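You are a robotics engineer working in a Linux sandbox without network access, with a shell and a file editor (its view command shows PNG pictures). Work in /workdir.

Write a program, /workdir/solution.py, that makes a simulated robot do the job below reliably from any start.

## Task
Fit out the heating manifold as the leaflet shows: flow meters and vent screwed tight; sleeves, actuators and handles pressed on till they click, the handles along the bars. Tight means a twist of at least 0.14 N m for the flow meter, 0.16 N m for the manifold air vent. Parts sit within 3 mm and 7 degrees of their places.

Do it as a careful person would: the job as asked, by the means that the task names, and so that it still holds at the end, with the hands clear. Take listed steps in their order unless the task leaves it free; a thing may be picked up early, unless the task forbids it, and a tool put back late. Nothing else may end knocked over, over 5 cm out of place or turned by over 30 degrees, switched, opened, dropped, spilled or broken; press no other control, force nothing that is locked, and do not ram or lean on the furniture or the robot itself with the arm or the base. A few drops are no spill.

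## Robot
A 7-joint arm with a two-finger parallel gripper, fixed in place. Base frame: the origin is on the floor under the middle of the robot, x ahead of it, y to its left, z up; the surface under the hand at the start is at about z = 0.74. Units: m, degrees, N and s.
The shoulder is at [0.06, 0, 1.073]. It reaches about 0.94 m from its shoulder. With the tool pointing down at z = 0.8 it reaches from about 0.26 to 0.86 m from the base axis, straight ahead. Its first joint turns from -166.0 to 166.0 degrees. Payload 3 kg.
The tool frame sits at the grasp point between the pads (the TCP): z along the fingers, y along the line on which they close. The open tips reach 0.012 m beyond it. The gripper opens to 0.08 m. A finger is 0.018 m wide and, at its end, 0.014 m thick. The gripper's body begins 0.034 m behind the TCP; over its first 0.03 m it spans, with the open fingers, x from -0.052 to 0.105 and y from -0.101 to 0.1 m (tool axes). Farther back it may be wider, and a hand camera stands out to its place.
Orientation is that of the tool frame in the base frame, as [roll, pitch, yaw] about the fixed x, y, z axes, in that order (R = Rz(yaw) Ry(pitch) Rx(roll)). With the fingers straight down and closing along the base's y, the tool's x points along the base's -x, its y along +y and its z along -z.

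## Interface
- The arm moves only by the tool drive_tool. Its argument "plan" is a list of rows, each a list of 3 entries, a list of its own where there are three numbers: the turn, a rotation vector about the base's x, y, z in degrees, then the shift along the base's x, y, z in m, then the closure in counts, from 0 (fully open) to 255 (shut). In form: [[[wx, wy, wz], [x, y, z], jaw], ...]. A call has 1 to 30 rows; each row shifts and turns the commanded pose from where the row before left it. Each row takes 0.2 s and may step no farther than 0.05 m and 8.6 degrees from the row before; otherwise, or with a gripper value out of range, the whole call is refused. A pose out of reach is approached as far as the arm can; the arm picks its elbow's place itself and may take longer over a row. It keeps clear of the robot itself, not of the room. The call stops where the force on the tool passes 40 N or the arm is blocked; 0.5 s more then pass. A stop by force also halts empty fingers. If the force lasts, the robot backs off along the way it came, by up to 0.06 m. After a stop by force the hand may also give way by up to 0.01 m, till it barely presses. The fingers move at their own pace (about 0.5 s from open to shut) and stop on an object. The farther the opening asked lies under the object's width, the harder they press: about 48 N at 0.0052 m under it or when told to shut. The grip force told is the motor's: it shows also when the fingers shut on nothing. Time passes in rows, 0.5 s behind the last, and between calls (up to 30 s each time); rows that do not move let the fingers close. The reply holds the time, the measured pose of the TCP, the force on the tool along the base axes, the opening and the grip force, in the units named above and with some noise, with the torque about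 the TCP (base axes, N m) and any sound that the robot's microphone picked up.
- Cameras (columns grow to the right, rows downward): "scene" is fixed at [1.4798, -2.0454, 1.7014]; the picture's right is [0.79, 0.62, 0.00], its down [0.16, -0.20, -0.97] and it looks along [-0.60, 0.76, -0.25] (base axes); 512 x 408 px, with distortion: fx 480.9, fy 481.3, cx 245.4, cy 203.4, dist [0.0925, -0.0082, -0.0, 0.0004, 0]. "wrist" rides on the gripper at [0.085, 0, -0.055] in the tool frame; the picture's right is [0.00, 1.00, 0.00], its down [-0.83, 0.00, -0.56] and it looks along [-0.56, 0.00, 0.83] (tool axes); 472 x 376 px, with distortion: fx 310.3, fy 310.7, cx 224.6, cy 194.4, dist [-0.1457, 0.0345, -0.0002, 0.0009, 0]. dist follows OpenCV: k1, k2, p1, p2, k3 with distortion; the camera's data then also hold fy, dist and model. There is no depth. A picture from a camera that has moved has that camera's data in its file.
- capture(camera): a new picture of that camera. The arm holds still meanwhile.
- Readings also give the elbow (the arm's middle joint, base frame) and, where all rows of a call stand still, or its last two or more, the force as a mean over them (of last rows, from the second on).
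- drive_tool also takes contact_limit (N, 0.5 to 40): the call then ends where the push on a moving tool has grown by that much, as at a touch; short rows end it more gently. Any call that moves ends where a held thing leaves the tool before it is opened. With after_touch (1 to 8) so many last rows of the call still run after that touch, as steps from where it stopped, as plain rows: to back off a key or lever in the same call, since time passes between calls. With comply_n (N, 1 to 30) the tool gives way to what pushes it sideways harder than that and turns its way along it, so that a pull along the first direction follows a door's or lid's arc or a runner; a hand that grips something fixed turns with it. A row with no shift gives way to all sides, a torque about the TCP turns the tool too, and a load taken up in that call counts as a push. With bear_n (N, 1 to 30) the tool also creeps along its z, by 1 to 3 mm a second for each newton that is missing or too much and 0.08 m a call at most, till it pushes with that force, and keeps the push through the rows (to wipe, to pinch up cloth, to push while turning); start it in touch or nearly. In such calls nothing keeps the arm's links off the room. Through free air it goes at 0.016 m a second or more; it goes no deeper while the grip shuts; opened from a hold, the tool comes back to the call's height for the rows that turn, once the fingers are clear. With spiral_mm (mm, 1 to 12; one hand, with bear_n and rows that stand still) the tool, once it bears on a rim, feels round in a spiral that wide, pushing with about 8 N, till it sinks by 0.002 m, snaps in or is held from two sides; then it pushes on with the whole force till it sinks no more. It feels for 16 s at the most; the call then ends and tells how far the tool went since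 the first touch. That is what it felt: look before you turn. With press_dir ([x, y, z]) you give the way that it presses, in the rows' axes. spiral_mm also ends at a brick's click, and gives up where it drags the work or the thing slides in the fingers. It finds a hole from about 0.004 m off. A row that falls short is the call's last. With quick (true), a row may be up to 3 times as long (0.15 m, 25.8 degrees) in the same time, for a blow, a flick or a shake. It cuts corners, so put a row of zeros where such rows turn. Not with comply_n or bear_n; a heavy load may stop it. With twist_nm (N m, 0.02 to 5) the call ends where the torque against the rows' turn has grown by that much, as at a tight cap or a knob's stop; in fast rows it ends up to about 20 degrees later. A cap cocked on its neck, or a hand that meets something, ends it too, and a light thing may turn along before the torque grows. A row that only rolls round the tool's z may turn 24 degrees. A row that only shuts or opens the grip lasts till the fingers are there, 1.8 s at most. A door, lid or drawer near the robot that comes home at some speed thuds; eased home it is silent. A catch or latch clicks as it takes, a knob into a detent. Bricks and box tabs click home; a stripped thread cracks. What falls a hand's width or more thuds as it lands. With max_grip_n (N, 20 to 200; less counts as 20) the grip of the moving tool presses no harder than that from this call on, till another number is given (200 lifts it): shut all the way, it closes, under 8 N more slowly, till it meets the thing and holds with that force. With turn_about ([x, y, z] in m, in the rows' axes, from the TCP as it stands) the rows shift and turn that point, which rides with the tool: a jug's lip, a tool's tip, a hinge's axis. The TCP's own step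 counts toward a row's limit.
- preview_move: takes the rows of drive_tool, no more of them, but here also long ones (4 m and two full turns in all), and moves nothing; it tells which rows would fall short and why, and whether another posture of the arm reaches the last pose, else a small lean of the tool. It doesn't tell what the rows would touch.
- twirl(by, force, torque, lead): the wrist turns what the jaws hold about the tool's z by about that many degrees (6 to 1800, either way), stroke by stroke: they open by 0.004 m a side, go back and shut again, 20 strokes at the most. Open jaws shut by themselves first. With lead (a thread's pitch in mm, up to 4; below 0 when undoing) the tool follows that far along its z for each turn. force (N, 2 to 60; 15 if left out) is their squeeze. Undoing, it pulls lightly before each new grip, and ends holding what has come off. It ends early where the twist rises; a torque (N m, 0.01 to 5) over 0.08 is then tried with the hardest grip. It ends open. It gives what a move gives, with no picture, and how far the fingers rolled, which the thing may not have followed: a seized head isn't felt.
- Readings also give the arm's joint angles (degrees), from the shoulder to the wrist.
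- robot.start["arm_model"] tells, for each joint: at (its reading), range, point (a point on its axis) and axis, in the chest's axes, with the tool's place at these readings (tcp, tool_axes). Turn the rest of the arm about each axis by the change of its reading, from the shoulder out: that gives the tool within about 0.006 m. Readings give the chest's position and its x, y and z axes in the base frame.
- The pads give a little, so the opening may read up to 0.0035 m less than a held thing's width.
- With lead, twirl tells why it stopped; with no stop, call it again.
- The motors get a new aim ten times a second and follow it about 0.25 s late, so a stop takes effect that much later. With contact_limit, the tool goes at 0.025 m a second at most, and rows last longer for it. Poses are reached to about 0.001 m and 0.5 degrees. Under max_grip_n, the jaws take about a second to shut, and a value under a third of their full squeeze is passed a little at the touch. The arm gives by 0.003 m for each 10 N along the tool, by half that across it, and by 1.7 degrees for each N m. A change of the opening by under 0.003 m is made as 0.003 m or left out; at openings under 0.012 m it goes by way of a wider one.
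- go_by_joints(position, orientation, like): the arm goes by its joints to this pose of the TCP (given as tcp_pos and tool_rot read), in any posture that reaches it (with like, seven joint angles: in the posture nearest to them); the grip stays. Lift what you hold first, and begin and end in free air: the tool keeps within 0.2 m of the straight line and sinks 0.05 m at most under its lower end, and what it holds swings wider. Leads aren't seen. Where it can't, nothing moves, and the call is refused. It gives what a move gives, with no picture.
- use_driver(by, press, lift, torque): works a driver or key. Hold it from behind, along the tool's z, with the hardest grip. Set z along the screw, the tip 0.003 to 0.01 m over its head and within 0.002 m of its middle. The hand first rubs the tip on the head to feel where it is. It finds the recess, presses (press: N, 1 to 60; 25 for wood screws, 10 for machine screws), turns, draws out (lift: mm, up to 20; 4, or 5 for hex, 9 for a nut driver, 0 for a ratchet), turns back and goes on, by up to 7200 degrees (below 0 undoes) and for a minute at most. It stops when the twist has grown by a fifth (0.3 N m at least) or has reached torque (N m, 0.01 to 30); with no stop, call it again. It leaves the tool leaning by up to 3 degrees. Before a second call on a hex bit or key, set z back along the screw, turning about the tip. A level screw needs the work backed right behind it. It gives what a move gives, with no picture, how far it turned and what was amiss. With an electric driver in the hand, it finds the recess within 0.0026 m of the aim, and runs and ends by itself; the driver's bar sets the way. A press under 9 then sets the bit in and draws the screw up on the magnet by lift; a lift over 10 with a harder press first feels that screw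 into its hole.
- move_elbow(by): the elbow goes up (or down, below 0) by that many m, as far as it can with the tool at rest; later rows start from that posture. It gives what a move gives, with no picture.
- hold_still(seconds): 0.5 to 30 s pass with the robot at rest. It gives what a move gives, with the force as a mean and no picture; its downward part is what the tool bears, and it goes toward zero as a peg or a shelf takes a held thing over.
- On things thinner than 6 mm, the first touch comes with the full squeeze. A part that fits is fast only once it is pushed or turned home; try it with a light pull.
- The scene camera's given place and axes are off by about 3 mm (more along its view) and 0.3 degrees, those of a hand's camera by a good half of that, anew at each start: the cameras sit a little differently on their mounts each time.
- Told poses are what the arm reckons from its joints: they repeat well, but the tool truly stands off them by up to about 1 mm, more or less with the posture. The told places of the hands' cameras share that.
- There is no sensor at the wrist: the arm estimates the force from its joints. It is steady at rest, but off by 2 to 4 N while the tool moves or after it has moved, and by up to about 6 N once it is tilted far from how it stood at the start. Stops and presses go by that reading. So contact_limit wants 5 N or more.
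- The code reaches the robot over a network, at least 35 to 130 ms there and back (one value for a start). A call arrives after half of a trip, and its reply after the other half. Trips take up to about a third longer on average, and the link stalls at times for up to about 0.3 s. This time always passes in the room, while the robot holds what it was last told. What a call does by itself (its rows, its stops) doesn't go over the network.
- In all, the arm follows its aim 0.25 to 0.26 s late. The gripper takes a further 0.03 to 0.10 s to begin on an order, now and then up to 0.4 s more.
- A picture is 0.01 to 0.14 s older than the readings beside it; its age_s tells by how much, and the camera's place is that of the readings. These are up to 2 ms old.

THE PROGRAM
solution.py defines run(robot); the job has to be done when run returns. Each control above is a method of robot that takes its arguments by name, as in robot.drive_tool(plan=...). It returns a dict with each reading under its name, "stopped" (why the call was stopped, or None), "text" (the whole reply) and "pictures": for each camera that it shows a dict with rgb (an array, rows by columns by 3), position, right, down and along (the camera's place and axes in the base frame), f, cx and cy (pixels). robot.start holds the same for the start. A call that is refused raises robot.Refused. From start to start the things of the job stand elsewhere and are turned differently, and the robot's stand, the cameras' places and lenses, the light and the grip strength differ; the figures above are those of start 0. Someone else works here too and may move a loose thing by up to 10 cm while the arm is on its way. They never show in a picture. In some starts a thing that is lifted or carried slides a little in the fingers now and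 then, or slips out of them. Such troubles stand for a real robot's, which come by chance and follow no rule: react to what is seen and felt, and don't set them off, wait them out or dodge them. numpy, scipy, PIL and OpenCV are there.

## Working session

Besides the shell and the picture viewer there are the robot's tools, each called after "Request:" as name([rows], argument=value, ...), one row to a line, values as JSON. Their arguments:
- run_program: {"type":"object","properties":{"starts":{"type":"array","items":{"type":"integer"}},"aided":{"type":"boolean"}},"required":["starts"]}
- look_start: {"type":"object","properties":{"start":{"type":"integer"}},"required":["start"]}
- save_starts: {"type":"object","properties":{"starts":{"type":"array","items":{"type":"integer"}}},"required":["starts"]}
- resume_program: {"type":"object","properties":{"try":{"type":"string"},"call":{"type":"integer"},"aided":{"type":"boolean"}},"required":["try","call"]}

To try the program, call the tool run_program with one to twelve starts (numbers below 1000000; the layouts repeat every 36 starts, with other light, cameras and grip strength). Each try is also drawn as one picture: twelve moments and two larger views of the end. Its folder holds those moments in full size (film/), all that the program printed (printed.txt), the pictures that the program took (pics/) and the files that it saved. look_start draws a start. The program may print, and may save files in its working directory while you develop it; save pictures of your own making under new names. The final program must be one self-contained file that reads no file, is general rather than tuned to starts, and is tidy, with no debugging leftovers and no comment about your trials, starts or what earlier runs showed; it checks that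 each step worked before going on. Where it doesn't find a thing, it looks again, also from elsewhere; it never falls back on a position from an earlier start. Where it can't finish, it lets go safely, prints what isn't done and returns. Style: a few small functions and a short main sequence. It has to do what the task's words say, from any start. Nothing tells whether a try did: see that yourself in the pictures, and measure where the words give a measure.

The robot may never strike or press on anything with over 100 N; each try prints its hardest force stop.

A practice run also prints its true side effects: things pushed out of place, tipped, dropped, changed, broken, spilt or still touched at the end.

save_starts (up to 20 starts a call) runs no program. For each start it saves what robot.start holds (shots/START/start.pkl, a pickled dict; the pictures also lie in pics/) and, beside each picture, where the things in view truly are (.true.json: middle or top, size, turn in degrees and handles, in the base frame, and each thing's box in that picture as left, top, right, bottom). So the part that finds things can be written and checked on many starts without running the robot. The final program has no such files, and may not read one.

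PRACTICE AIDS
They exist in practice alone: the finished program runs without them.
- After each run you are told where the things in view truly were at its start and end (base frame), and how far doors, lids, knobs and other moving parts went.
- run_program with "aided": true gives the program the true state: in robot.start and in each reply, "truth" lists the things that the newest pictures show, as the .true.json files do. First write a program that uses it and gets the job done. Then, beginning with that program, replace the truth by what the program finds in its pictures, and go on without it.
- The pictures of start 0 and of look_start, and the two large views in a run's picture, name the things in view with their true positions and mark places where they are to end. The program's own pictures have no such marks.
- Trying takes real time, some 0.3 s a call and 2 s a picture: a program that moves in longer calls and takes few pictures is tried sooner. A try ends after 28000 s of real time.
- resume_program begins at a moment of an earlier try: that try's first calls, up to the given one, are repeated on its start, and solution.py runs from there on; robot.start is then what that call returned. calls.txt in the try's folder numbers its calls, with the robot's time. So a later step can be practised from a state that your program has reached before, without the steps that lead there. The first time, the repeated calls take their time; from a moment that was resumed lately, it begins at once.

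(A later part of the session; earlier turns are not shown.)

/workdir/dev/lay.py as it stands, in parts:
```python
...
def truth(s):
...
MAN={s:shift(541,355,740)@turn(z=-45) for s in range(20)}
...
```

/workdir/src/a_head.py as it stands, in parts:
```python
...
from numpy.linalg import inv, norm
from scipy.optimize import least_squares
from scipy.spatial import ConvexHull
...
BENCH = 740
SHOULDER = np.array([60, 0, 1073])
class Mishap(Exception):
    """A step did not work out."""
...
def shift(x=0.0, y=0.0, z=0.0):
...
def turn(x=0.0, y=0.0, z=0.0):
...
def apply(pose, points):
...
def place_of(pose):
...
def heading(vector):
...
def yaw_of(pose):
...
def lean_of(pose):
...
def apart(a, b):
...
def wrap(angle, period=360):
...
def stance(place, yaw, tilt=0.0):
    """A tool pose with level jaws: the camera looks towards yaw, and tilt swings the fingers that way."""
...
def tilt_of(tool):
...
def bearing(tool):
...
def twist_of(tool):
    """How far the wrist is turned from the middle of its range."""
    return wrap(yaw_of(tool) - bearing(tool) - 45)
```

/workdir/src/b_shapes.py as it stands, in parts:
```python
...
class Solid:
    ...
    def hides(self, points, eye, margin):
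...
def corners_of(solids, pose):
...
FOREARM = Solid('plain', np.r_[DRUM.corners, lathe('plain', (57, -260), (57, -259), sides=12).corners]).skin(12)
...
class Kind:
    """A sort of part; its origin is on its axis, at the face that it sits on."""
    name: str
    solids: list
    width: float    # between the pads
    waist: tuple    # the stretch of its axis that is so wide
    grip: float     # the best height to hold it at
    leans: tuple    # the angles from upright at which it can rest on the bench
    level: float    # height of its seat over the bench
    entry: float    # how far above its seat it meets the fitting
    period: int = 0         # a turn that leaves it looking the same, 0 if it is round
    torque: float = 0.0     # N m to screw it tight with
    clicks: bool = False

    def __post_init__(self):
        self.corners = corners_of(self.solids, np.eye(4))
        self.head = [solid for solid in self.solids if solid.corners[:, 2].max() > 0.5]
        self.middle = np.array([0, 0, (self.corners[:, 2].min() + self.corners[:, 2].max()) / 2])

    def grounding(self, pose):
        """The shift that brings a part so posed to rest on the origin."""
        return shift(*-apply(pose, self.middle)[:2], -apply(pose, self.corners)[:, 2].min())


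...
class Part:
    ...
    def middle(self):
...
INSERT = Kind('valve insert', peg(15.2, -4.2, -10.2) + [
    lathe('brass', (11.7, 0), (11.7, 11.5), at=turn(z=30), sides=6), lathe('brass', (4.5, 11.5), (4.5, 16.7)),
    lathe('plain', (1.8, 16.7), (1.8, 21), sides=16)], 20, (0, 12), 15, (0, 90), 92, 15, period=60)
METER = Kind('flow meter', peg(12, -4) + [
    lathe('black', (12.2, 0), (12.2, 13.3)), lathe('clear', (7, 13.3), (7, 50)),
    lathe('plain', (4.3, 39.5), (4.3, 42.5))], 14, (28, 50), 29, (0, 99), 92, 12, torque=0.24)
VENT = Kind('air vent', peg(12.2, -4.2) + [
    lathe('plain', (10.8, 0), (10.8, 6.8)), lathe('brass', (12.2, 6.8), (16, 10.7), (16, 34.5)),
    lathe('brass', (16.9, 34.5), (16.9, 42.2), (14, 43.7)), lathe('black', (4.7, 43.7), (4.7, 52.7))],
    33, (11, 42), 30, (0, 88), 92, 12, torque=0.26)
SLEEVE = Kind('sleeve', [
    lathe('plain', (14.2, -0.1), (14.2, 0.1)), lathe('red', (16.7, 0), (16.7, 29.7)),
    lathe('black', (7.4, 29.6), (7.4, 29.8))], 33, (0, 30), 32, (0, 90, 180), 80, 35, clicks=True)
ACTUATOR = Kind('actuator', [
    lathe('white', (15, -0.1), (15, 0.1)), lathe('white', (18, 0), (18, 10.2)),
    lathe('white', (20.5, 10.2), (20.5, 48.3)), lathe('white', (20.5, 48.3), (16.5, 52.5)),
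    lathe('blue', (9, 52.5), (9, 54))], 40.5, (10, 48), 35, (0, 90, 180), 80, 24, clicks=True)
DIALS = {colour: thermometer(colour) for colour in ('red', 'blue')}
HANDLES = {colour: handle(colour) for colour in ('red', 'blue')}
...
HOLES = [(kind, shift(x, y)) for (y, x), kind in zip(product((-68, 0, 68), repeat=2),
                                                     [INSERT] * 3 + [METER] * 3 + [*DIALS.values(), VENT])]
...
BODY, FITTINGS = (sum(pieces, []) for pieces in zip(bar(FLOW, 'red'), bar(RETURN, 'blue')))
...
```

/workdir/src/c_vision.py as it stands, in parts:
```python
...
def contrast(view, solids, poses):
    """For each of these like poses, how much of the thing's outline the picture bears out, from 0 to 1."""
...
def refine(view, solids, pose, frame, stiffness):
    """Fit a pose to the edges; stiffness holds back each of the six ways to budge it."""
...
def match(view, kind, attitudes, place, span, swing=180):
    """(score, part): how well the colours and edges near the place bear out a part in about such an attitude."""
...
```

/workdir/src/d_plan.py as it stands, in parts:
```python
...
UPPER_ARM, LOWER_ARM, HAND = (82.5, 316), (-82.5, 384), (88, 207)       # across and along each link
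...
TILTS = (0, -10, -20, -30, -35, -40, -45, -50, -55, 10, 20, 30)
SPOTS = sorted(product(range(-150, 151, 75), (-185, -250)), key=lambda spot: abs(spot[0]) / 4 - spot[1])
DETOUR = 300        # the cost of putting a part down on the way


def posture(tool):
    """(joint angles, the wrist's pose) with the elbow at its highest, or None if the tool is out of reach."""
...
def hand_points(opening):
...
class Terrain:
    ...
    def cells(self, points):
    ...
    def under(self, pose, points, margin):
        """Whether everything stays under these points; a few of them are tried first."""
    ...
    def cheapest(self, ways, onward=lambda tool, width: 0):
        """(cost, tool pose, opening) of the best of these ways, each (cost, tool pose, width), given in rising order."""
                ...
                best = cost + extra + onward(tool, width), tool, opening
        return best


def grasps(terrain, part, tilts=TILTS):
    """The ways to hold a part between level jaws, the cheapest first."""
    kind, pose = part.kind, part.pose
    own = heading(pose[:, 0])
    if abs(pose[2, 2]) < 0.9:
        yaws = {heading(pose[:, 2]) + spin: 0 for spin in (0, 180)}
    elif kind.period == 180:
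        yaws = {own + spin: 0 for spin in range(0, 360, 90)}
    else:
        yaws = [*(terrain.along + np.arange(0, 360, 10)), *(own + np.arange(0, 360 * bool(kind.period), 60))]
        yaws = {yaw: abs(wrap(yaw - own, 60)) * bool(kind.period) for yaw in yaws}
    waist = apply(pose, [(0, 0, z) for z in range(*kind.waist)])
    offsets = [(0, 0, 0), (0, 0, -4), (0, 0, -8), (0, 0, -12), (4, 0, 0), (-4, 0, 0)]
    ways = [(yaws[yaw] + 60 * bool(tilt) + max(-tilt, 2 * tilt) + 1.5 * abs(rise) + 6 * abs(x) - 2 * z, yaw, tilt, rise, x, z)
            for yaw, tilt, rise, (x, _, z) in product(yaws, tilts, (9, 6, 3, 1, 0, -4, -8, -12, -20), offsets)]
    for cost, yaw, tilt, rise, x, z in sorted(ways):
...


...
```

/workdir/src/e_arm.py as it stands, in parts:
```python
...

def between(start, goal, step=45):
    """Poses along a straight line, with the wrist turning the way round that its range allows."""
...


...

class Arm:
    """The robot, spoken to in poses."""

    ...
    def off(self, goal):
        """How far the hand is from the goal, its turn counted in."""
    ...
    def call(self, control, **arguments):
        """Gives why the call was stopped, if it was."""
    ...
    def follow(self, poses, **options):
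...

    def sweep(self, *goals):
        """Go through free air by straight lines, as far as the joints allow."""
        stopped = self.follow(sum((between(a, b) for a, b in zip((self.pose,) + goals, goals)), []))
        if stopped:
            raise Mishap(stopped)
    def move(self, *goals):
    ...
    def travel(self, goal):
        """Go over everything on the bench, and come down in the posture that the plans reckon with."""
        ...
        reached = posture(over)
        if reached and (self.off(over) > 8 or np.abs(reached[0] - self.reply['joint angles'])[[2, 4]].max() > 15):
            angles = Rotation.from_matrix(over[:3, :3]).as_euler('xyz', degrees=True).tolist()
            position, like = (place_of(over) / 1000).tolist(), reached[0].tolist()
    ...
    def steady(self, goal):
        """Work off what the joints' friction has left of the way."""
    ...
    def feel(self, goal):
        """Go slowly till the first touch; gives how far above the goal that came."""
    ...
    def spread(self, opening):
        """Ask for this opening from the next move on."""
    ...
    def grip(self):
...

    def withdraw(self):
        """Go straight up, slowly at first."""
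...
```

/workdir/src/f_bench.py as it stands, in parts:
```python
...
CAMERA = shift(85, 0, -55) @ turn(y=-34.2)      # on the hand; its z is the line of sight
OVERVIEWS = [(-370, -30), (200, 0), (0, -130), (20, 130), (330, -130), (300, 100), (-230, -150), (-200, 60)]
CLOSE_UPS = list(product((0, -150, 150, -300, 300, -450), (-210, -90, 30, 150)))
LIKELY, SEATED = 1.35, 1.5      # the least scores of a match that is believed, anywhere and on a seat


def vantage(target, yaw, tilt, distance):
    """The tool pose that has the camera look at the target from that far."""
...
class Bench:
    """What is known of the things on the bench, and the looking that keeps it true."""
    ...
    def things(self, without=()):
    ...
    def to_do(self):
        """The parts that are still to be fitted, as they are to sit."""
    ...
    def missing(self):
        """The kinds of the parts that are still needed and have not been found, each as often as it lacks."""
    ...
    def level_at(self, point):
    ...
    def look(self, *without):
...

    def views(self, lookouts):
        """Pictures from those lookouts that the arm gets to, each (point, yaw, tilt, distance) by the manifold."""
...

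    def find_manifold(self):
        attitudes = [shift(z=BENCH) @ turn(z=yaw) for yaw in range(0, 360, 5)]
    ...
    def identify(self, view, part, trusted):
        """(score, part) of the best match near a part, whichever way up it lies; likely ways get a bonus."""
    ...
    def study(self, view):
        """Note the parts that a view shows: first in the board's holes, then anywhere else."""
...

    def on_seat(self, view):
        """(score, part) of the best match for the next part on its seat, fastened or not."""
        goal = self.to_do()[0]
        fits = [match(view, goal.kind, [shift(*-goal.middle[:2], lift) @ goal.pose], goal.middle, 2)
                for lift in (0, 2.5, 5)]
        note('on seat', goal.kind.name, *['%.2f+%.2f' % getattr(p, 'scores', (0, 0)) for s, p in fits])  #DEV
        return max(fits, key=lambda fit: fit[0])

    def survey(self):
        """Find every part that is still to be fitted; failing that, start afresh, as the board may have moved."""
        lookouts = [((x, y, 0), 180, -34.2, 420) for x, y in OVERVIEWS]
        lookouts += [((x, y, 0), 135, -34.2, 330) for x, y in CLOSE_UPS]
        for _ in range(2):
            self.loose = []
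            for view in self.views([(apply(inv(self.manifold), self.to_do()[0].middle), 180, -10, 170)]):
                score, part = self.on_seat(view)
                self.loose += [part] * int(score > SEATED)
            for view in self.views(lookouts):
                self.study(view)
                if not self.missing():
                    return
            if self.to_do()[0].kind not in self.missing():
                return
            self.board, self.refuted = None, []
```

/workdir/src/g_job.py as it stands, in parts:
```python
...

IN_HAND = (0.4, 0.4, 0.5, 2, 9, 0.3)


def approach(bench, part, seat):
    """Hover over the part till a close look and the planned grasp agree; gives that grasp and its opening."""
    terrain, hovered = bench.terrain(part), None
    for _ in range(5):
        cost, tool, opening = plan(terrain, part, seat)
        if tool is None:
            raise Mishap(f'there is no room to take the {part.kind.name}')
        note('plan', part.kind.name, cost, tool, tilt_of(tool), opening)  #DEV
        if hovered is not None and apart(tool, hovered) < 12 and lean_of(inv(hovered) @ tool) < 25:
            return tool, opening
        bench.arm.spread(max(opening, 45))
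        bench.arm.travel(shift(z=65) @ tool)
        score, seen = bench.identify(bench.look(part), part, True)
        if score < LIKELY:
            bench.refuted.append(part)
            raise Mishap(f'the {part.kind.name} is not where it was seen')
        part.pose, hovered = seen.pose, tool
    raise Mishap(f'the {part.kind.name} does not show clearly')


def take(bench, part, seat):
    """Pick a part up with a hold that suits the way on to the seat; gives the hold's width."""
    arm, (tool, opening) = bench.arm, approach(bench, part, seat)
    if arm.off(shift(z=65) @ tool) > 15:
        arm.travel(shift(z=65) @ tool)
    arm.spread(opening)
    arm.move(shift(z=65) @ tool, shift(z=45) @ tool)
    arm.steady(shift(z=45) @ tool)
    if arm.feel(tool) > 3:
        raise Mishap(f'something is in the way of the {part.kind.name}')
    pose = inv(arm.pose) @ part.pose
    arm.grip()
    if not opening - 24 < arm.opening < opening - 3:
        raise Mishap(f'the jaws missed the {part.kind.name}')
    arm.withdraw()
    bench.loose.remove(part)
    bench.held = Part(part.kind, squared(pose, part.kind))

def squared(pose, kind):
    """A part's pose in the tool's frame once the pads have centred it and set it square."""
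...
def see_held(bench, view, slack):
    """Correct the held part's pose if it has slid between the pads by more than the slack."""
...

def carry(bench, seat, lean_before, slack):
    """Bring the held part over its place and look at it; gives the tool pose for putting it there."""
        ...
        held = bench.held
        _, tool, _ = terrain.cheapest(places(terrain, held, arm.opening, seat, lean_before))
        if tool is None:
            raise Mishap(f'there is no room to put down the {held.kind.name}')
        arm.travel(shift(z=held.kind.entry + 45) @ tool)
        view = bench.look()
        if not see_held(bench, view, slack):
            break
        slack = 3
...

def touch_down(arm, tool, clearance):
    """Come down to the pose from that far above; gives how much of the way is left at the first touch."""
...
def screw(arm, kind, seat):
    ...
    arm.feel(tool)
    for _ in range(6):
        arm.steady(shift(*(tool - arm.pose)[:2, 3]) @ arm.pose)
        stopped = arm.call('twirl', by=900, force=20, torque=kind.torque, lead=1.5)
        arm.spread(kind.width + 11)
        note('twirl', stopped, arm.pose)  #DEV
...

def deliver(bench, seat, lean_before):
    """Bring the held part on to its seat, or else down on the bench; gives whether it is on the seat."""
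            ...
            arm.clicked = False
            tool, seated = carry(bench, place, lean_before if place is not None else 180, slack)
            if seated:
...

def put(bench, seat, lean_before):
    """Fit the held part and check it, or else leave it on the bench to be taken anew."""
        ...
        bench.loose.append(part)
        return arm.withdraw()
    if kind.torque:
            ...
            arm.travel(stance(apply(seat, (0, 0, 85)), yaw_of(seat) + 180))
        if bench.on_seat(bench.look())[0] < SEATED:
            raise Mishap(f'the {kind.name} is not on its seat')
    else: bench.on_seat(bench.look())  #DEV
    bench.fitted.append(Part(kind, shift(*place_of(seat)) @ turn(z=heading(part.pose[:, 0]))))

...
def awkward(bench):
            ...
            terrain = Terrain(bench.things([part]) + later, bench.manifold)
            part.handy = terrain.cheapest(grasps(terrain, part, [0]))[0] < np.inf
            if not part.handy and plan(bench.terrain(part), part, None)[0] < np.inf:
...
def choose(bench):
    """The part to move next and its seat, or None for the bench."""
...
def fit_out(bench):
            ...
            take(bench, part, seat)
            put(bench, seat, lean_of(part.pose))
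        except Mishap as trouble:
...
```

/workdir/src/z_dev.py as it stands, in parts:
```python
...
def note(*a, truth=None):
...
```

```bash
cd /workdir && cp -r src src_v2 && python3 - <<'E'
def sub(p,*pairs):
    s=open(p).read()
    for a,b in zip(pairs[::2],pairs[1::2]):
        assert s.count(a)==1,(p,a,s.count(a)); s=s.replace(a,b)
    open(p,'w').write(s)
def cut(p,a,b,new):
    s=open(p).read(); i=s.index(a); j=s.index(b,i) if b else len(s); open(p,'w').write(s[:i]+new+s[j:])
open('dev/ed.py','w').write('''def sub(p,*pairs):
    p='/workdir/src/'+p; s=open(p).read()
    for a,b in zip(pairs[::2],pairs[1::2]):
        assert s.count(a)==1,(p,a,s.count(a)); s=s.replace(a,b)
    open(p,'w').write(s)
def cut(p,a,b,new):
    p='/workdir/src/'+p; s=open(p).read(); i=s.index(a); j=s.index(b,i) if b else len(s); open(p,'w').write(s[:i]+new+s[j:])
''')
sub('src/b_shapes.py','torque=0.24','torque=0.14','torque=0.26','torque=0.16','# N m to screw it tight with','# the least N m that count as screwed tight')
# ---- poses
s=open('src/e_arm.py').read(); i=s.index('def between'); j=s.index('class Arm'); helpers=s[i:j]
open('src/e_arm.py','w').write(s[:i]+s[j:])
sub('src/a_head.py','''    return wrap(yaw_of(tool) - bearing(tool) - 45)
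''','''    return wrap(yaw_of(tool) - bearing(tool) - 45)


'''+helpers.rstrip()+'\n')
# ---- planning
sub('src/d_plan.py','''DETOUR = 300        # the cost of putting a part down on the way
''','''DETOUR, SKEWED = 300, 900       # the costs of putting a part down on the way, and of a hold that is askew
''','''        return best


def grasps''','''        return best

    def route(self, start, goal, held):
        """Poses that carry a held part to the goal, no higher than what stands in the way demands."""
        tops = cv2.dilate(self.heights[9], np.ones((25, 25))) + 22
        poses, levels = [start] + between(start, goal, 25), []
        for tool in poses:
            reached = posture(tool)
            points = np.r_[apply(tool, hand_points(80)), apply(tool @ held.pose, held.kind.corners),
                           apply(reached[1] if reached else tool @ shift(z=-HAND[1]), FOREARM)]
            levels.append(tool[2, 3] + (tops[tuple(self.cells(points).T)] - points[:, 2]).max())
        levels = maximum_filter1d(np.maximum(levels, start[2, 3]), 3)
        levels[-1] = max(levels[-1], goal[2, 3])
        levels = np.minimum(np.maximum.accumulate(levels), np.maximum.accumulate(levels[::-1])[::-1])
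        return [shift(z=level - tool[2, 3]) @ tool for tool, level in zip(poses, levels)] + [goal]


def grasps''')
cut('src/d_plan.py','def grasps',None,'''def askew(held):
    """Whether the pads meet a part at a slant, so that it may turn between them."""
    return abs(held.pose[1, 2]) > 0.2 or (held.kind.period == 180 and 0.2 < abs(held.pose[1, 0]) < 0.97)


def grasps(terrain, part, tilts=TILTS):
    """The ways to hold a part between level jaws, the cheapest first."""
    kind, pose, upright = part.kind, part.pose, abs(part.pose[2, 2]) > 0.9
    own, yaws = heading(pose[:, 0 if upright else 2]), {}
    square = {0: 0, 60: 60, 180: 90}[kind.period] if upright else 180     # from one square hold to the next
    for yaw in [*terrain.along + np.arange(0, 360, 10), *own + np.arange(0, 360 * bool(square), 30)]:
        skew = abs(wrap(yaw - own, square)) if square else 0
        if square < 90 or not 1 < skew < 20:
            yaws[yaw] = skew + SKEWED * (square >= 90 and skew > 1)
    offsets = [(0, 0), (0, -4), (0, -8), (0, -12), (4, 0), (-4, 0)]
    ways = [(yaws[yaw] + 60 * bool(tilt) + max(-tilt, 2 * tilt) + 1.5 * abs(rise) + 6 * abs(x) - 2 * z,
             yaw, tilt, rise, x, z)
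            for yaw, tilt, rise, (x, z) in product(yaws, tilts, (9, 6, 3, 1, 0, -4, -8, -12, -18), offsets)]
    for cost, yaw, tilt, rise, x, z in sorted(ways):
        tool = stance(apply(pose, (0, 0, kind.grip + rise)), yaw, tilt) @ shift(x, 0, z)
        held = inv(tool) @ pose
        x, _, z = apply(held, [(0, 0, z) for z in range(*kind.waist)]).T
        if np.sum((np.abs(x) < 7.5) & (-7.5 < z) & (z < 10.5)) > 5:
            _, y, z = apply(held, kind.corners).T
            wide = cost > SKEWED or (kind.period == 180 and abs(held[1, 0]) > 0.7)
            if z.min() > -31 and (np.abs(y).max() < 36 or not wide):
                yield cost, tool, 2 * np.abs(y).max() if wide else kind.width


def places(terrain, held, width, seat, tilt):
    """The ways to put down a part that is held with the hand so tilted, the cheapest first: on its seat or the bench."""
    kind, ways, rests = held.kind, [], [(0, tilt)]
    if not askew(held):
        slant = heading((stance((0, 0, 0), 0) @ held.pose)[2::-2, 2])
        if seat is not None and abs(slant) < (12 if kind.clicks else 48):
            ways = [(abs(slant), seat @ turn(z=yaw) @ inv(held.pose)) for yaw in range(0, 360, kind.period or 15)]
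        rests = [(3 * lean + 8 * abs(give), wrap(slant - side * lean + give))
                 for lean, side, give in product(kind.leans, (1, -1), (0, 5, -5, 15, -15))
                 if (abs(give) < 9 or lean or kind.clicks) and (lean % 180 or side > 0)]
    for cost, tilt in rests:
        tool = kind.grounding(stance((0, 0, 0), 0, tilt) @ held.pose) @ stance((0, 0, 0), 0, tilt)
        if -56 < tilt < 46 and apply(tool, hand_points(80))[:, 2].min() > 1.4:
            ways += [(DETOUR + cost + rank, spot @ turn(z=yaw) @ tool)
                     for rank, spot in enumerate(terrain.spots) for yaw in range(0, 360, 30)]
    return sorted([(cost + abs(wrap(yaw_of(tool) - terrain.along, 180)) / 3, tool, width) for cost, tool in ways],
                  key=lambda way: way[0])


def plan(terrain, part, seat):
    """(cost, tool pose, opening) of the grasp that makes for the best move of the part."""
    known = {}

    def onward(tool, width):
        held = Part(part.kind, inv(tool) @ part.pose)
        key = *held.pose[:3, 2:].round(1).ravel(), round(width), askew(held)
        if key not in known:
            known[key] = terrain.cheapest(places(terrain, held, width, seat, tilt_of(tool)))[0]
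        return known[key]

    return terrain.cheapest(grasps(terrain, part), onward)
''')
sub('src/a_head.py','from scipy.optimize','from scipy.ndimage import maximum_filter1d\nfrom scipy.optimize')
# ---- arm
sub('src/e_arm.py','''    def sweep(self, *goals):
        """Go through free air by straight lines, as far as the joints allow."""
        stopped = self.follow(sum((between(a, b) for a, b in zip((self.pose,) + goals, goals)), []))
''','''    def sweep(self, *goals, step=45):
        """Go through free air by straight lines, as far as the joints allow."""
        stopped = self.follow(sum((between(a, b, step) for a, b in zip((self.pose,) + goals, goals)), []))
''','''        if reached and (self.off(over) > 8 or np.abs(reached[0] - self.reply['joint angles'])[[2, 4]].max() > 15):
''','''        if reached and (self.off(over) > 8 or norm((reached[0] - self.reply['joint angles'])[[2, 4]] * (1, 3)) > 28):
''')
cut('src/e_arm.py','    def withdraw',None,'''    def withdraw(self, height):
        """Go straight up that far, slowly at first."""
        start = self.pose
        self.sweep(shift(z=20) @ start, step=10)
        if height > 20:
            self.sweep(shift(z=height) @ start)
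''')
# ---- bench
sub('src/f_bench.py','''LIKELY, SEATED = 1.35, 1.5      # the least scores of a match that is believed, anywhere and on a seat
''','''LIKELY = 1.35       # the least score of a match that is believed
''')
cut('src/f_bench.py','    def views','    def find_manifold','''    def vantages(self, target, yaw, tilt, distance):
        """The tool poses within reach that have the camera look at the target, the nearest to that asked for first."""
        terrain = self.terrain()
        for more, swing in product((0, 15), (0, -45, 45, -90, 90, 180)):
            tool = vantage(target, yaw + swing, tilt + more, distance)
            if terrain.cost(tool, 80)[0] < np.inf:
                yield tool

    def views(self, lookouts):
        """Pictures from those lookouts that the arm gets to, each (point, yaw, tilt, distance) by the manifold."""
        self.arm.spread(80)
        for point, yaw, tilt, distance in lookouts:
            for tool in self.vantages(apply(self.manifold, point), yaw_of(self.manifold) + yaw, tilt, distance):
                try:
                    self.arm.travel(tool)
                except Mishap as trouble:
                    print(f'A lookout is left out: {trouble}')
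                else:
                    yield self.look()
                break

    def exposure(self, part, tool):
        """How much of a part the camera would see past the other things, 1 for nearly all."""
        eye, points = place_of(tool @ CAMERA), corners_of(part.kind.head, part.pose)
        hidden = [solid.hides(apply(inv(pose), points), apply(inv(pose), eye), -0.5)
                  for solids, pose in self.things([part]) for solid in solids]
        return min(1.1 - np.any(hidden, axis=0).mean(), 1)

    def inspect(self, part, tool):
        """Correct a part's pose by a close look: from this pose, unless the view from there is blocked."""
        if self.exposure(part, tool) < 1:
            others = self.vantages(part.middle, yaw_of(tool), -34, 220)
            tool = max([tool, *others], key=lambda tool: self.exposure(part, tool))
        self.arm.travel(tool)
        score, seen = self.identify(self.look(part), part, True)
        note('exposure', self.exposure(part, tool))  #DEV
        if score < LIKELY * max(self.exposure(part, tool), 0.7):
            self.refuted.append(part)
            raise Mishap(f'the {part.kind.name} is not where it was seen')
        part.pose = seen.pose

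''')
cut('src/f_bench.py','    def on_seat',None,'''    def on_seat(self, view):
        """The next part, if it shows on its seat, fastened or not."""
        goal = self.to_do()[0]
        fits = [match(view, goal.kind, [shift(*-goal.middle[:2], lift) @ goal.pose], goal.middle, 2)
                for lift in (0, 2.5, 5)]
        note('on seat', goal.kind.name, *['%.2f' % s for s, p in fits])  #DEV
        score, part = max(fits, key=lambda fit: fit[0])
        return part if score > (1.4 if goal.kind in (INSERT, VENT) else 1.1) else None      # bare ports are brass too

    def survey(self):
        """Find every part that is still to be fitted; failing that, start afresh, as the board may have moved."""
        goal = self.to_do()[0]
        lookouts = [((x, y, 0), 180, -34.2, 420) for x, y in OVERVIEWS]
        lookouts += [((x, y, 0), 135, -34.2, 330) for x, y in CLOSE_UPS]
        for _ in range(2):
            self.loose = []
            for view in self.views([(apply(inv(self.manifold), goal.middle), 180, -10, 170)]):
                self.loose += filter(None, [self.on_seat(view)])
            for view in self.views(lookouts):
                self.study(view)
                if not self.missing():
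                    return
            if any(part.kind is goal.kind for part in self.loose):
                return
            self.board, self.refuted = None, []
        raise Mishap(f'no {goal.kind.name} is to be found')
''')
# ---- job
cut('src/g_job.py','def approach','def squared','''def approach(bench, part, seat):
    """Look closely at the part till the grasp planned on it stays the same; gives that grasp and its opening."""
    terrain, before = bench.terrain(part), None
    for _ in range(5):
        cost, tool, opening = plan(terrain, part, seat)
        if tool is None:
            raise Mishap(f'there is no room to take the {part.kind.name}')
        note('plan', part.kind.name, cost, tool, tilt_of(tool), opening)  #DEV
        if before is not None and apart(tool, before) < 12 and lean_of(inv(before) @ tool) < 25:
            return tool, opening
        bench.arm.spread(max(opening, 45))
        bench.inspect(part, shift(z=65) @ tool)
        before = tool
    raise Mishap(f'the {part.kind.name} does not show clearly')


def take(bench, part, seat):
    """Pick a part up with a hold that suits the way on to the seat."""
    arm, (tool, opening) = bench.arm, approach(bench, part, seat)
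    if arm.off(shift(z=65) @ tool) > 15:
        arm.travel(shift(z=65) @ tool)
    arm.spread(opening)
    arm.move(shift(z=65) @ tool, shift(z=45) @ tool)
    arm.steady(shift(z=45) @ tool)
    if arm.feel(tool) > 3:
        raise Mishap(f'something is in the way of the {part.kind.name}')
    held = Part(part.kind, inv(arm.pose) @ part.pose)
    arm.grip()
    if not 0.6 * part.kind.width < arm.opening < opening - 3:
        raise Mishap(f'the jaws missed the {part.kind.name}')
    arm.withdraw(20)
    bench.loose.remove(part)
    bench.held = held if askew(held) else Part(part.kind, squared(held.pose, part.kind))


''')
sub('src/g_job.py','def carry(bench, seat, lean_before, slack):','def carry(bench, seat, slack):',
'places(terrain, held, arm.opening, seat, lean_before))','places(terrain, held, arm.opening, seat, tilt_of(arm.pose)))',
'''        arm.travel(shift(z=held.kind.entry + 45) @ tool)
        view = bench.look()
        if not see_held(bench, view, slack):
''','''        hover = shift(z=held.kind.entry + 45 if tool[2, 3] > BENCH + 70 else 40) @ tool
        arm.sweep(*terrain.route(arm.pose, hover, held), step=30)
        if arm.off(hover) > 8:
            arm.travel(hover)
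        view = bench.look()
        if askew(held) or not see_held(bench, view, slack):
''',
'''    for _ in range(6):
        arm.steady(shift(*(tool - arm.pose)[:2, 3]) @ arm.pose)
        stopped = arm.call('twirl', by=900, force=20, torque=kind.torque, lead=1.5)
''','''    for reserve in (1.45, 1.45, 1.3, 1.3, 1.2, 1.2, 1.1):     # the pads may slip before they reach the higher ones
        arm.steady(shift(*(tool - arm.pose)[:2, 3]) @ arm.pose)
        stopped = arm.call('twirl', by=900, force=20, torque=reserve * kind.torque, lead=1.5)
''',
'def deliver(bench, seat, lean_before):','def deliver(bench, seat):',
'carry(bench, place, lean_before if place is not None else 180, slack)','carry(bench, place, slack)',
'''            arm.withdraw()
    raise Mishap(f'the {kind.name} cannot''','''            arm.withdraw(45)
    raise Mishap(f'the {kind.name} cannot''',
'def put(bench, seat, lean_before):','def put(bench, seat):','deliver(bench, seat, lean_before)','deliver(bench, seat)',
'return arm.withdraw()','return arm.withdraw(65)',
'if bench.on_seat(bench.look())[0] < SEATED:','if not bench.on_seat(bench.look()):',
'''    else: bench.on_seat(bench.look())  #DEV
''','',
'terrain.cheapest(grasps(terrain, part, [0]))[0] < np.inf','terrain.cheapest(grasps(terrain, part, (0, -10)))[0] < SKEWED',
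'put(bench, seat, lean_of(part.pose))','put(bench, seat)')
E
cat > dev/tplan.py <<'E'
from lay import *
KINDS={'valve insert':INSERT,'flow meter':METER,'manifold air vent':VENT,'locking sleeve':SLEEVE,'valve actuator':ACTUATOR,'red thermometer':DIALS['red'],'blue thermometer':DIALS['blue'],'red butterfly handle':HANDLES['red'],'blue butterfly handle':HANDLES['blue']}
def world(s):
    j=Bench(None); j.manifold=MAN[s]; T=truth(s)
    for t in T:
        if t['name'] in KINDS:
            k=KINDS[t['name']]; p=Part(k,shift(t['centre'][0]*1000,t['centre'][1]*1000,740 if k.clicks else 758)@turn(z=t['yaw']))
            if all(apart(p.pose,q.pose)>9 for q in j.loose): j.loose.append(p)
    v=[p for p in j.loose if p.kind is VENT]
    if v:
        j.board=v[0].pose@shift(-68,-68)
        for n,(k,h) in enumerate(HOLES):
            if not any(apart(p.pose,j.board@h)<9 for p in j.loose): j.loose.append(Part(k,j.board@h@turn(z=17*n*(k is INSERT))))
    return j
def step(j,routes=False):
    goal=j.to_do()[0]; part,seat=choose(j)
    c,tool,o=plan(j.terrain(part),part,seat); held=Part(part.kind,inv(tool)@part.pose); sk=askew(held)
    if not sk: held.pose=squared(held.pose,part.kind)
    j.loose.remove(part); t=j.terrain()
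    w=part.kind.width if o<part.kind.width+20 else o-12
    c2,t2,_=t.cheapest(places(t,held,w,seat,tilt_of(tool)))
    if t2 is None: raise Mishap('no place')
    p=t2@held.pose; on=seat is not None and apart(p,seat)<1
    out='%s%s%s%s'%('~' if sk else '' if on else '*',part.kind.name.split()[-1][:3],'(%.0f>%.0f l%.0f)'%(tilt_of(tool),tilt_of(t2),lean_of(p)) if abs(tilt_of(tool))+abs(tilt_of(t2))>1 else '',':%.0f'%(c-c2) if c-c2>35 else '')+('/%.0f'%c2 if on and c2>20 else '')
    if routes: print(out,[int(r[2,3]-740) for r in t.route(shift(z=20)@tool,shift(z=part.kind.entry+45 if on else 40)@t2,held)])
    if on: j.fitted.append(goal)
    else:
        k=part.kind; lean=min(k.leans,key=lambda l:abs(l-lean_of(p))); m=Part(k,p).middle
        a=turn(z=heading(p[:,0])) @ turn(x=lean) if lean%180==0 else turn(z=heading(p[:,2])+90)@turn(x=lean)
        j.loose.append(Part(k,shift(m[0],m[1],740)@k.grounding(a)@a))
    return out
def simulate(j,upto=17,routes=False):
    out=[]; n=0
    while len(j.fitted)<upto and n<45:
        n+=1; goal=j.to_do()[0]
        try: out.append(step(j,routes))
        except Mishap as e:
            out.append('!!'+goal.kind.name[-6:] if 'seen' not in str(e) else '-'); ps=[p for p in j.loose if p.kind is goal.kind]
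            if ps: j.loose.remove(ps[0])
            j.fitted.append(goal)
    return ' '.join(out)
if __name__=='__main__':
  for s in map(int,sys.argv[1:]):
    j=world(s); t0=time.time(); print(s,simulate(j,17,len(sys.argv)==2),'%.0fs'%(time.time()-t0),flush=True)
E
cd dev && python3 tplan.py 4
```

```text
*han(20>20 l0):117 [125, 125, 125, 125, 108, 106, 88, 88, 88, 88, 59]
ins [73, 73, 104, 117, 126, 135, 144, 144, 144, 144, 144, 144, 144, 144, 144, 144, 144, 144, 167, 167]
ins [102, 102, 105, 105, 105, 120, 120, 120, 120, 131, 143, 144, 144, 144, 144, 144, 144, 144, 144, 144, 144, 167, 167]
ins [70, 70, 120, 120, 120, 120, 126, 131, 144, 144, 144, 144, 144, 144, 144, 144, 144, 167, 167]
met [104, 104, 113, 141, 142, 155, 155, 155, 155, 155, 155, 155, 155, 155, 155, 155, 178, 178]
met [95, 104, 104, 104, 104, 113, 141, 142, 155, 155, 155, 155, 155, 155, 155, 155, 155, 178, 178]
met [81, 81, 81, 104, 104, 104, 104, 104, 132, 142, 155, 155, 155, 155, 155, 155, 155, 178, 178]
ven [82, 82, 82, 143, 143, 156, 156, 156, 156, 194, 206, 206, 206, 206, 206, 206, 206, 206, 206, 206, 179]
sle [63, 83, 83, 124, 124, 143, 169, 189, 198, 198, 198, 198, 198, 198, 192]
sle [133, 137, 169, 178, 189, 198, 198, 198, 198, 198, 196, 196, 196, 192]
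sle [113, 130, 198, 198, 198, 198, 198, 198, 198, 196, 196, 196, 196, 196, 192]
act [133, 139, 139, 139, 142, 147, 147, 147, 160, 160, 170, 170, 170, 170, 170, 170, 170, 184, 184]
act(-10>-10 l0):79 [57, 65, 93, 121, 133, 191, 191, 191, 191, 191, 191, 184]
act(-10>-10 l0):89 [57, 57, 57, 57, 69, 69, 133, 139, 189, 191, 191, 191, 191, 191, 191, 191, 191, 184]
the [70, 70, 70, 70, 70, 70, 113, 130, 132, 144, 144, 144, 169, 169, 167]
the [70, 70, 70, 70, 70, 70, 70, 70, 116, 132, 144, 144, 144, 144, 146, 167, 167]
han [37, 98, 133, 140, 178, 178, 181, 181, 181, 181, 181, 179, 179, 179, 179, 179, 176, 176, 169, 168, 166, 152, 152, 152]
han [37, 37, 80, 121, 131, 176, 176, 176, 176, 176, 152, 152, 152, 152]
4 *han(20>20 l0):117 ins ins ins met met met ven sle sle sle act act(-10>-10 l0):79 act(-10>-10 l0):89 the the han han 31s
```

```bash
cd /workdir/dev && python3 - <<'E'
from ed import *
cut('g_job.py','def carry','def touch_down','''def carry(bench, seat, slack):
    """Bring the held part over its place and look at it; gives the tool pose there, and whether that is the seat."""
    arm, held, terrain = bench.arm, bench.held, bench.terrain()
    for _ in range(3):
        _, tool, _ = terrain.cheapest(places(terrain, held, arm.opening, seat, tilt_of(arm.pose)))
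        if tool is None:
            raise Mishap(f'there is no room to put down the {held.kind.name}')
        seated = seat is not None and apart(tool @ held.pose, seat) < 1
        hover = shift(z=40 + seated * held.kind.entry) @ tool
        arm.sweep(*terrain.route(arm.pose, hover, held), step=30)
        if arm.off(hover) > 8:
            arm.travel(hover)
        view = bench.look()
        if askew(held) or not see_held(bench, view, slack):
            manifold = refine(view, FITTINGS, bench.manifold, seat, ON_BENCH) if seated else bench.manifold
            if seated: note('seat', contrast(view, FITTINGS, manifold[None])[0], inv(seat) @ manifold @ inv(bench.manifold) @ seat)  #DEV
            return manifold @ inv(bench.manifold) @ tool, seated
        slack = 3
    raise Mishap(f'the {held.kind.name} does not stay put between the pads')


''')
sub('g_job.py','IN_HAND = (0.4, 0.4, 0.5, 2, 9, 0.3)','IN_HAND, ON_BENCH = (0.4, 0.4, 0.5, 2, 9, 0.3), (1, 1, 5, 500, 500, 20)      # how stiffly a fit keeps to a known pose')
E
cat > mc.py <<'E'
from tplan import *
rng=np.random.default_rng(int(sys.argv[1])); t0=time.time()
while time.time()-t0<float(sys.argv[2]):
    s=rng.choice([0,2,3,4,5,7,10,11,12,16,18]); j=world(s); n=rng.choice([0,2,3,5,6,7,9,10,12,13,14,15,16]+[7,8,10,11,12])
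    if len(j.loose)!=17: continue
    for g in j.to_do()[:n]:
        j.loose.remove(max([p for p in j.loose if p.kind is g.kind],key=lambda p:norm(p.pose[:2,3]))); j.fitted.append(g)
    g=j.to_do()[0]; k=g.kind
    for p in j.loose: p.handy=True
    p=[p for p in j.loose if p.kind is k][0]; j.loose.remove(p); t=j.terrain()
    for _ in range(200):
        lean=rng.choice(k.leans[1:]); a=turn(z=rng.uniform(0,360))@turn(x=lean); u=rng.uniform(); xy=(p.pose*(1-u)+g.pose*u)[:2,3]+rng.normal(0,55,2)
        lv=j.level_at(np.r_[xy,740]); q=Part(k,shift(*xy,lv)@k.grounding(a)@a); m=apply(inv(j.manifold),q.middle)
        if t.under(shift(z=2)@q.pose,k.corners,2) and m[1]>-310 and not(abs(m[1])<52 and -213<m[0]<131): break
    j.loose=[x for x in j.loose if x.kind is not k]+[q]; out=[]
    try:
        while len(j.fitted)==n and len(out)<6: out.append(step(j))
    except Mishap as e: out.append('!!')
    print('OK ' if len(j.fitted)>n else 'BAD',k.name[-6:],'l%d'%lean,'at %d,%d,%d r%d ax%d'%(m[0],m[1],lv-740,norm(q.middle[:2]-SHOULDER[:2]),heading((inv(j.manifold)@q.pose)[:,2])),' '.join(out),flush=True)
E
(python3 mc.py 1 420 > /tmp/m1 2>&1 & python3 mc.py 2 420 > /tmp/m2 2>&1; wait); cat /tmp/m1 /tmp/m2 | sort | cut -c1-170
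```

```text
BAD handle l180 at -33,-99,0 r495 ax-30 *han(20>20 l0):127 *han *han *han *han *han
BAD handle l180 at 203,19,0 r677 ax32 *han *han(20>-55 l105):145 *han *han *han *han
BAD handle l180 at 294,-142,0 r590 ax47 *han(-50>40 l90):143 *han *han *han *han *han
BAD handle l90 at 72,-112,0 r505 ax56 ~han(20>20 l90):1055 *han *han *han *han *han
BAD sleeve l180 at 135,-18,0 r614 ax-13 *han(20>20 l0):126 !!
BAD tuator l180 at 131,-5,0 r625 ax82 *han(20>20 l0):126 !!
OK   meter l99 at -182,-122,0 r477 ax176 *met(-50>44 l5):165 met
OK   meter l99 at -248,-115,0 r502 ax-156 *met(-50>44 l5):143 met
OK   meter l99 at -261,-46,18 r571 ax111 *met:39 *met(-50>44 l5):149 met
OK  handle l180 at 78,-142,0 r478 ax50 *han(30>-55 l95):147 *han(20>-55 l15):124 han
OK  handle l90 at 111,-164,0 r471 ax-23 *han(20>-55 l15):123 han
OK  insert l90 at -217,-123,18 r484 ax45 *ins *ins(-50>35 l5):155 ins
OK  insert l90 at -241,-30,0 r580 ax-113 ~ins(-10>-10 l90):1078 *ins *ins(-50>35 l5):155 ins
OK  insert l90 at -321,-156,18 r493 ax106 *ins *ins(-50>35 l5):155 ins
OK  insert l90 at -325,-46,18 r593 ax115 *ins *ins(-50>35 l5):155 ins
OK  ometer l180 at -108,104,0 r696 ax6 *the(20>-55 l105):159 *the(0>-47 l43) the(0>-43 l0)/50
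OK  ometer l180 at -236,54,18 r690 ax-144 *the(-50>35 l95):150 *the(-50>40 l0):117 the
OK  ometer l180 at -374,3,18 r659 ax-129 *the(-50>35 l95):142 *the(0>-47 l43) the(0>-43 l0)/50
OK  ometer l43 at -248,-45,0 r568 ax2 *the(-20>-20 l43):99 the(0>-43 l0)/50
OK  ometer l43 at -253,-123,18 r495 ax-167 the(0>-43 l0)/50
OK  ometer l90 at -247,-20,18 r592 ax-13 *the(-10>-52 l48):118 the(0>-43 l0)/50
OK  r vent l88 at -178,117,0 r733 ax-142 ~ven:1050 *ven ven(-50>38 l0):118/45
OK  r vent l88 at -245,33,0 r643 ax118 *ven(30>-53 l5):193 ven
OK  sleeve l180 at 116,-114,0 r519 ax-76 *sle(-55>35 l90):208 *sle(-50>40 l0):144 sle
OK  sleeve l180 at 166,-30,0 r616 ax140 *sle(-55>35 l90):179 *sle(-50>40 l0):120 sle
OK  sleeve l180 at 235,-96,0 r591 ax-42 *sle(-50>35 l95):159 *sle(-50>40 l0):120 sle
OK  sleeve l180 at 239,-14,0 r663 ax119 *sle(-55>35 l90):171 *sle(-50>40 l0):120 sle
OK  sleeve l180 at 312,3,0 r669 ax-100 *sle(-55>35 l90):171 *sle(-50>40 l0):117 sle
OK  sleeve l180 at 51,-125,0 r485 ax42 *sle(20>-55 l105):130 *sle(-50>40 l0):144 sle
OK  sleeve l90 at -1,-137,0 r461 ax87 *sle *sle(-50>40 l0):144 sle
OK  sleeve l90 at -123,-125,0 r466 ax-59 *sle(20>-55 l15):111 sle
OK  sleeve l90 at 153,-17,0 r623 ax42 ~sle:1004 *sle(20>-55 l15):115 sle
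OK  sleeve l90 at 161,-27,0 r585 ax-107 ~sle(-55>-55 l90):1092 *sle(-45>40 l5):113 sle
OK  sleeve l90 at 177,3,0 r652 ax175 *sle:49 *sle(-50>40 l0):121 sle
OK  tuator l180 at 111,132,0 r750 ax-174 *act(20>-55 l105):170 *act(-45>45 l0):122 act
OK  tuator l180 at 115,141,0 r761 ax-144 *act *act(-55>35 l90):136 *act(-50>40 l0):119 act
OK  tuator l180 at 129,109,0 r734 ax-54 *act(30>-55 l95):214 *act(-45>45 l0):120 act
OK  tuator l180 at 158,65,0 r701 ax-146 *act(-55>35 l90):139 *act(-45>45 l0):120 act
OK  tuator l180 at 186,38,0 r655 ax9 *act(-55>35 l90):134 *act(-55>35 l0):125 act
OK  tuator l180 at 196,100,0 r748 ax-148 *act(-55>35 l90):136 *act(-45>45 l0):120 act
OK  tuator l180 at 97,136,0 r750 ax63 *act *act(-55>35 l90):136 *act(-50>40 l0):119 act
OK  tuator l90 at 147,96,0 r726 ax172 *act:94 *act(-45>45 l0):120 act
OK  tuator l90 at 175,72,0 r714 ax124 ~act:954 *act(30>-55 l5):138 act
OK  tuator l90 at 97,209,0 r822 ax142 *act(30>30 l90):166 *act(-45>45 l0):120 act
```

```bash
cd /workdir/dev && python3 - <<'E'
from ed import *
cut('d_plan.py','def places','def plan','''def places(terrain, held, width, seat, tilt):
    """The ways to put down a part that is held with the hand so tilted, the cheapest first: on its seat or the bench."""
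    kind, ways, rests = held.kind, [], [(0, tilt)]
    if not askew(held):
        slant = heading((stance((0, 0, 0), 0) @ held.pose)[2::-2, 2])
        if seat is not None and abs(slant) < (12 if kind.clicks else 48):
            tools = [seat @ turn(z=yaw) @ inv(held.pose) for yaw in range(0, 360, kind.period or 15)]
            ways = [(abs(slant) + abs(wrap(yaw_of(tool) - terrain.along, 180)) / 3, tool, width) for tool in tools]
        rests = [(3 * lean + 8 * abs(give), wrap(slant - side * lean + give))
                 for lean, side, give in product(kind.leans, (1, -1), (0, 5, -5, 15, -15))
                 if (abs(give) < 9 or lean or kind.clicks) and (lean % 180 or side > 0)]
    for cost, tilt in rests:
        rest = kind.grounding(stance((0, 0, 0), 0, tilt) @ held.pose) @ stance((0, 0, 0), 0, tilt)
        if -56 < tilt < 46 and apply(rest, hand_points(80))[:, 2].min() > 1.4:
            for (rank, spot), yaw in product(enumerate(terrain.spots), range(0, 360, 30)):
                tool = spot @ turn(z=yaw) @ rest    # at a twist of 90 the wrist can take the part anew from either end
                ways.append((DETOUR + cost + rank + abs(abs(twist_of(tool)) - 90) / 3, tool, width))
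    return sorted(ways, key=lambda way: way[0])


''')
E
sed -i 's/n=rng.choice(.*$/n=rng.choice(eval(sys.argv[3]))/' mc.py; (python3 mc.py 1 150 '[15,16]' > /tmp/m1 2>&1 & python3 mc.py 2 150 '[15,16,0,13]' > /tmp/m2 2>&1; wait); cat /tmp/m1 /tmp/m2 | sort | cut -c1-170
```

```text
                        ^^
                        ^^
    lv=j.level_at(np.r_[xy,740]); q=Part(k,shift(*xy,lv)@k.grounding(a)@a); m=apply(inv(j.manifold),q.middle)
    lv=j.level_at(np.r_[xy,740]); q=Part(k,shift(*xy,lv)@k.grounding(a)@a); m=apply(inv(j.manifold),q.middle)
  File "/workdir/dev/mc.py", line 13, in <module>
  File "/workdir/dev/mc.py", line 13, in <module>
NameError: name 'xy' is not defined
NameError: name 'xy' is not defined
Traceback (most recent call last):
Traceback (most recent call last):
```

```bash
cd /workdir/dev && sed -i 's/^        lean=rng.choice(eval(sys.argv\[3\]))/        lean=rng.choice(k.leans[1:]); a=turn(z=rng.uniform(0,360))@turn(x=lean); u=rng.uniform(); xy=(p.pose*(1-u)+g.pose*u)[:2,3]+rng.normal(0,55,2)/' mc.py; (python3 mc.py 1 120 '[15,16]' > /tmp/m1 2>&1 & python3 mc.py 2 120 '[15,16,0,13]' > /tmp/m2 2>&1; wait); cat /tmp/m1 /tmp/m2 | sort | cut -c1-170
```

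```text
BAD handle l90 at 132,-135,0 r506 ax101 *han *han *han *han *han *han
BAD handle l90 at 171,-194,0 r474 ax99 *han *han *han *han *han *han
BAD handle l90 at 81,-147,0 r475 ax90 *han *han *han *han *han *han
BAD insert l90 at -147,-168,0 r426 ax30 *ins(-10>-10 l90):117 *ins *ins *ins *ins *ins
BAD insert l90 at -237,-87,0 r525 ax9 *ins(-20>-20 l90):148 *ins *ins *ins *ins *ins
BAD insert l90 at 166,61,0 r700 ax69 *ins(-10>-10 l90):134 *ins *ins *ins *ins *ins
OK  handle l180 at -15,-195,0 r402 ax78 *han(-50>40 l90):143 *han(20>-55 l15):125 han
OK  handle l180 at -88,-115,0 r486 ax-97 *han(20>20 l180):129 *han(20>-55 l105):130 *han(20>-55 l15):127 han
OK  handle l180 at 123,-187,0 r456 ax-40 *han(20>-55 l105):123 *han(20>-55 l15):125 han
OK  handle l180 at 125,-135,0 r503 ax168 *han(30>-45 l105):191 *han(20>-55 l15):125 han
OK  handle l180 at 152,-162,0 r492 ax-5 *han(20>-55 l105):125 *han(20>-55 l15):125 han
OK  handle l180 at 167,-51,0 r597 ax149 *han(30>-45 l105):151 *han(20>-55 l15):125 han
OK  handle l180 at 176,89,0 r730 ax-51 *han(20>-55 l105):164 *han(20>-55 l15):125 han
OK  handle l180 at 202,-133,0 r542 ax130 *han(-50>40 l90):146 *han(20>-55 l15):125 han
OK  handle l180 at 61,-103,0 r510 ax148 ~han(20>20 l180):1097 *han(-50>40 l90):141 *han(20>-55 l15):125 han
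OK  handle l180 at 66,-129,0 r465 ax-156 *han(20>-55 l105):125 *han(20>-55 l15):127 han
OK  handle l90 at -26,-126,0 r468 ax161 ~han:1000 *han(20>-55 l15):120 han
OK  handle l90 at -32,-149,0 r445 ax38 ~han:942 *han(20>-55 l15):124 han
OK  handle l90 at 119,-159,0 r446 ax22 ~han:948 *han(-45>30 l15):151 han
OK  handle l90 at 155,-102,0 r546 ax-18 *han(20>-55 l15):134 han
OK  handle l90 at 213,-100,0 r576 ax55 *han(30>-55 l5):155 han
OK  handle l90 at 293,-86,0 r633 ax-167 *han(20>-55 l15):125 han
OK  handle l90 at 345,-90,0 r663 ax154 *han(-45>30 l15):151 han
OK  handle l90 at 381,-184,0 r621 ax-8 *han(20>-55 l15):122 han
OK  handle l90 at 58,-110,0 r503 ax106 *han(20>20 l90):149 *han(20>-55 l15):125 han
OK  ometer l90 at -329,36,18 r672 ax-4 *the(0>-47 l43) the(0>-43 l0)/50
```

```bash
cd /workdir/dev && python3 - <<'E'
from ed import *
cut('d_plan.py','def places','def plan','''def places(terrain, held, width, seat, tilt):
    """The ways to put down a part held with the hand so tilted, the cheapest first: on its seat or on the bench."""
    kind, ways, rests = held.kind, [], [(RIGHTING * 90, tilt)]
    if not askew(held):
        slant = heading((stance((0, 0, 0), 0) @ held.pose)[2::-2, 2])
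        if seat is not None and abs(slant) < (12 if kind.clicks else 48):
            ways = [(abs(slant), seat @ turn(z=yaw) @ inv(held.pose)) for yaw in range(0, 360, kind.period or 15)]
        rests = [(RIGHTING * lean + 8 * abs(give), wrap(slant - side * lean + give))
                 for lean, side, give in product(kind.leans, (1, -1), (0, 5, -5, 15, -15))
                 if (abs(give) < 9 or lean or kind.clicks) and (lean % 180 or side > 0)]
    for cost, tilt in rests:
        rest = kind.grounding(stance((0, 0, 0), 0, tilt) @ held.pose) @ stance((0, 0, 0), 0, tilt)
        if -56 < tilt < 46 and apply(rest, hand_points(80))[:, 2].min() > 1.4:
            ways += [(DETOUR + cost + rank, spot @ turn(z=yaw) @ rest)
                     for rank, spot in enumerate(terrain.spots) for yaw in range(0, 360, 30)]
    return sorted([(cost + abs(wrap(yaw_of(tool) - terrain.along, 180)) / 3, tool, width) for cost, tool in ways],
                  key=lambda way: way[0])


''')
sub('d_plan.py','''DETOUR, SKEWED = 300, 900       # the costs of putting a part down on the way, and of a hold that is askew
''','''DETOUR, SKEWED = 300, 1500      # the costs of putting a part down on the way, and of a hold that is askew
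RIGHTING = 5                    # the cost of each degree by which a part is left leaning
''','''    return terrain.cheapest(grasps(terrain, part), onward)
''','''    return terrain.cheapest(grasps(terrain, part), onward)


def destination(terrain, held, width, seat, tilt):
    """The tool pose for putting down a held part; if that leaves it lying, then so that the next hold can right it."""
    def onward(tool, _):
        part = Part(held.kind, tool @ held.pose)
        lean = lean_of(part.pose)
        return 100 * (lean > 30 and plan(terrain, part, seat)[0] > DETOUR + RIGHTING * (lean - 16))

    return terrain.cheapest(places(terrain, held, width, seat, tilt), onward)[1]
''')
sub('g_job.py','_, tool, _ = terrain.cheapest(places(terrain, held, arm.opening, seat, tilt_of(arm.pose)))','tool = destination(terrain, held, arm.opening, seat, tilt_of(arm.pose))')
E
sed -i 's/c2,t2,_=t.cheapest(places(t,held,w,seat,tilt_of(tool)))/c2=t.cheapest(places(t,held,w,seat,tilt_of(tool)))[0]; t2=destination(t,held,w,seat,tilt_of(tool))/' tplan.py; sed -i "s/' '.join(out),flush/' '.join(out),'%.0fs'%(time.time()-t1),flush/; s/    s=rng.choice/    t1=time.time(); s=rng.choice/" mc.py
(python3 mc.py 1 200 '[15,16]' > /tmp/m1 2>&1 & python3 mc.py 2 200 '[15,16,0,13]' > /tmp/m2 2>&1; wait); cat /tmp/m1 /tmp/m2 | sort | cut -c1-170
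```

```text
OK  handle l180 at 123,-187,0 r456 ax-40 *han(20>-55 l105):123 *han(20>-55 l15):124 han 46s
OK  handle l180 at 125,-135,0 r503 ax168 *han(30>-45 l105):191 *han(-50>25 l15):163 han 63s
OK  handle l180 at 167,-51,0 r597 ax149 *han(-55>20 l105):154 *han(-50>25 l15):163 han 79s
OK  handle l180 at 176,89,0 r730 ax-51 *han(20>-55 l105):164 *han(-50>25 l15):163 han 24s
OK  handle l180 at 61,-103,0 r510 ax148 ~han(20>20 l180):1697 *han(30>-55 l95):149 *han(20>-55 l15):124 han 61s
OK  handle l90 at -228,163,0 r767 ax-77 *han *han(-50>25 l15):163 han 11s
OK  handle l90 at -26,-126,0 r468 ax161 ~han:1600 *han(20>-55 l15):123 han 22s
OK  handle l90 at 119,-159,0 r446 ax22 ~han:1548 *han(20>-55 l15):125 han 27s
OK  handle l90 at 132,-135,0 r506 ax101 *han *han(-50>25 l15):163 han 9s
OK  handle l90 at 213,-100,0 r576 ax55 *han(30>-55 l5):155 han 1s
OK  handle l90 at 345,-90,0 r663 ax154 *han(-45>30 l15):151 han 3s
OK  handle l90 at 381,-184,0 r621 ax-8 *han(20>-55 l15):122 han 3s
OK  insert l90 at -147,-168,0 r426 ax30 *ins(-10>-10 l90):117 *ins(-50>35 l5):158 ins 17s
OK  insert l90 at -237,-87,0 r525 ax9 *ins(-20>-20 l90):148 *ins(-45>40 l5):146 ins 15s
OK  insert l90 at 166,61,0 r700 ax69 *ins(-10>-10 l90):134 *ins(-50>35 l5):155 ins 11s
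OK  ometer l90 at -329,36,18 r672 ax-4 *the(0>-47 l43) the(0>-43 l0)/50 15s
```

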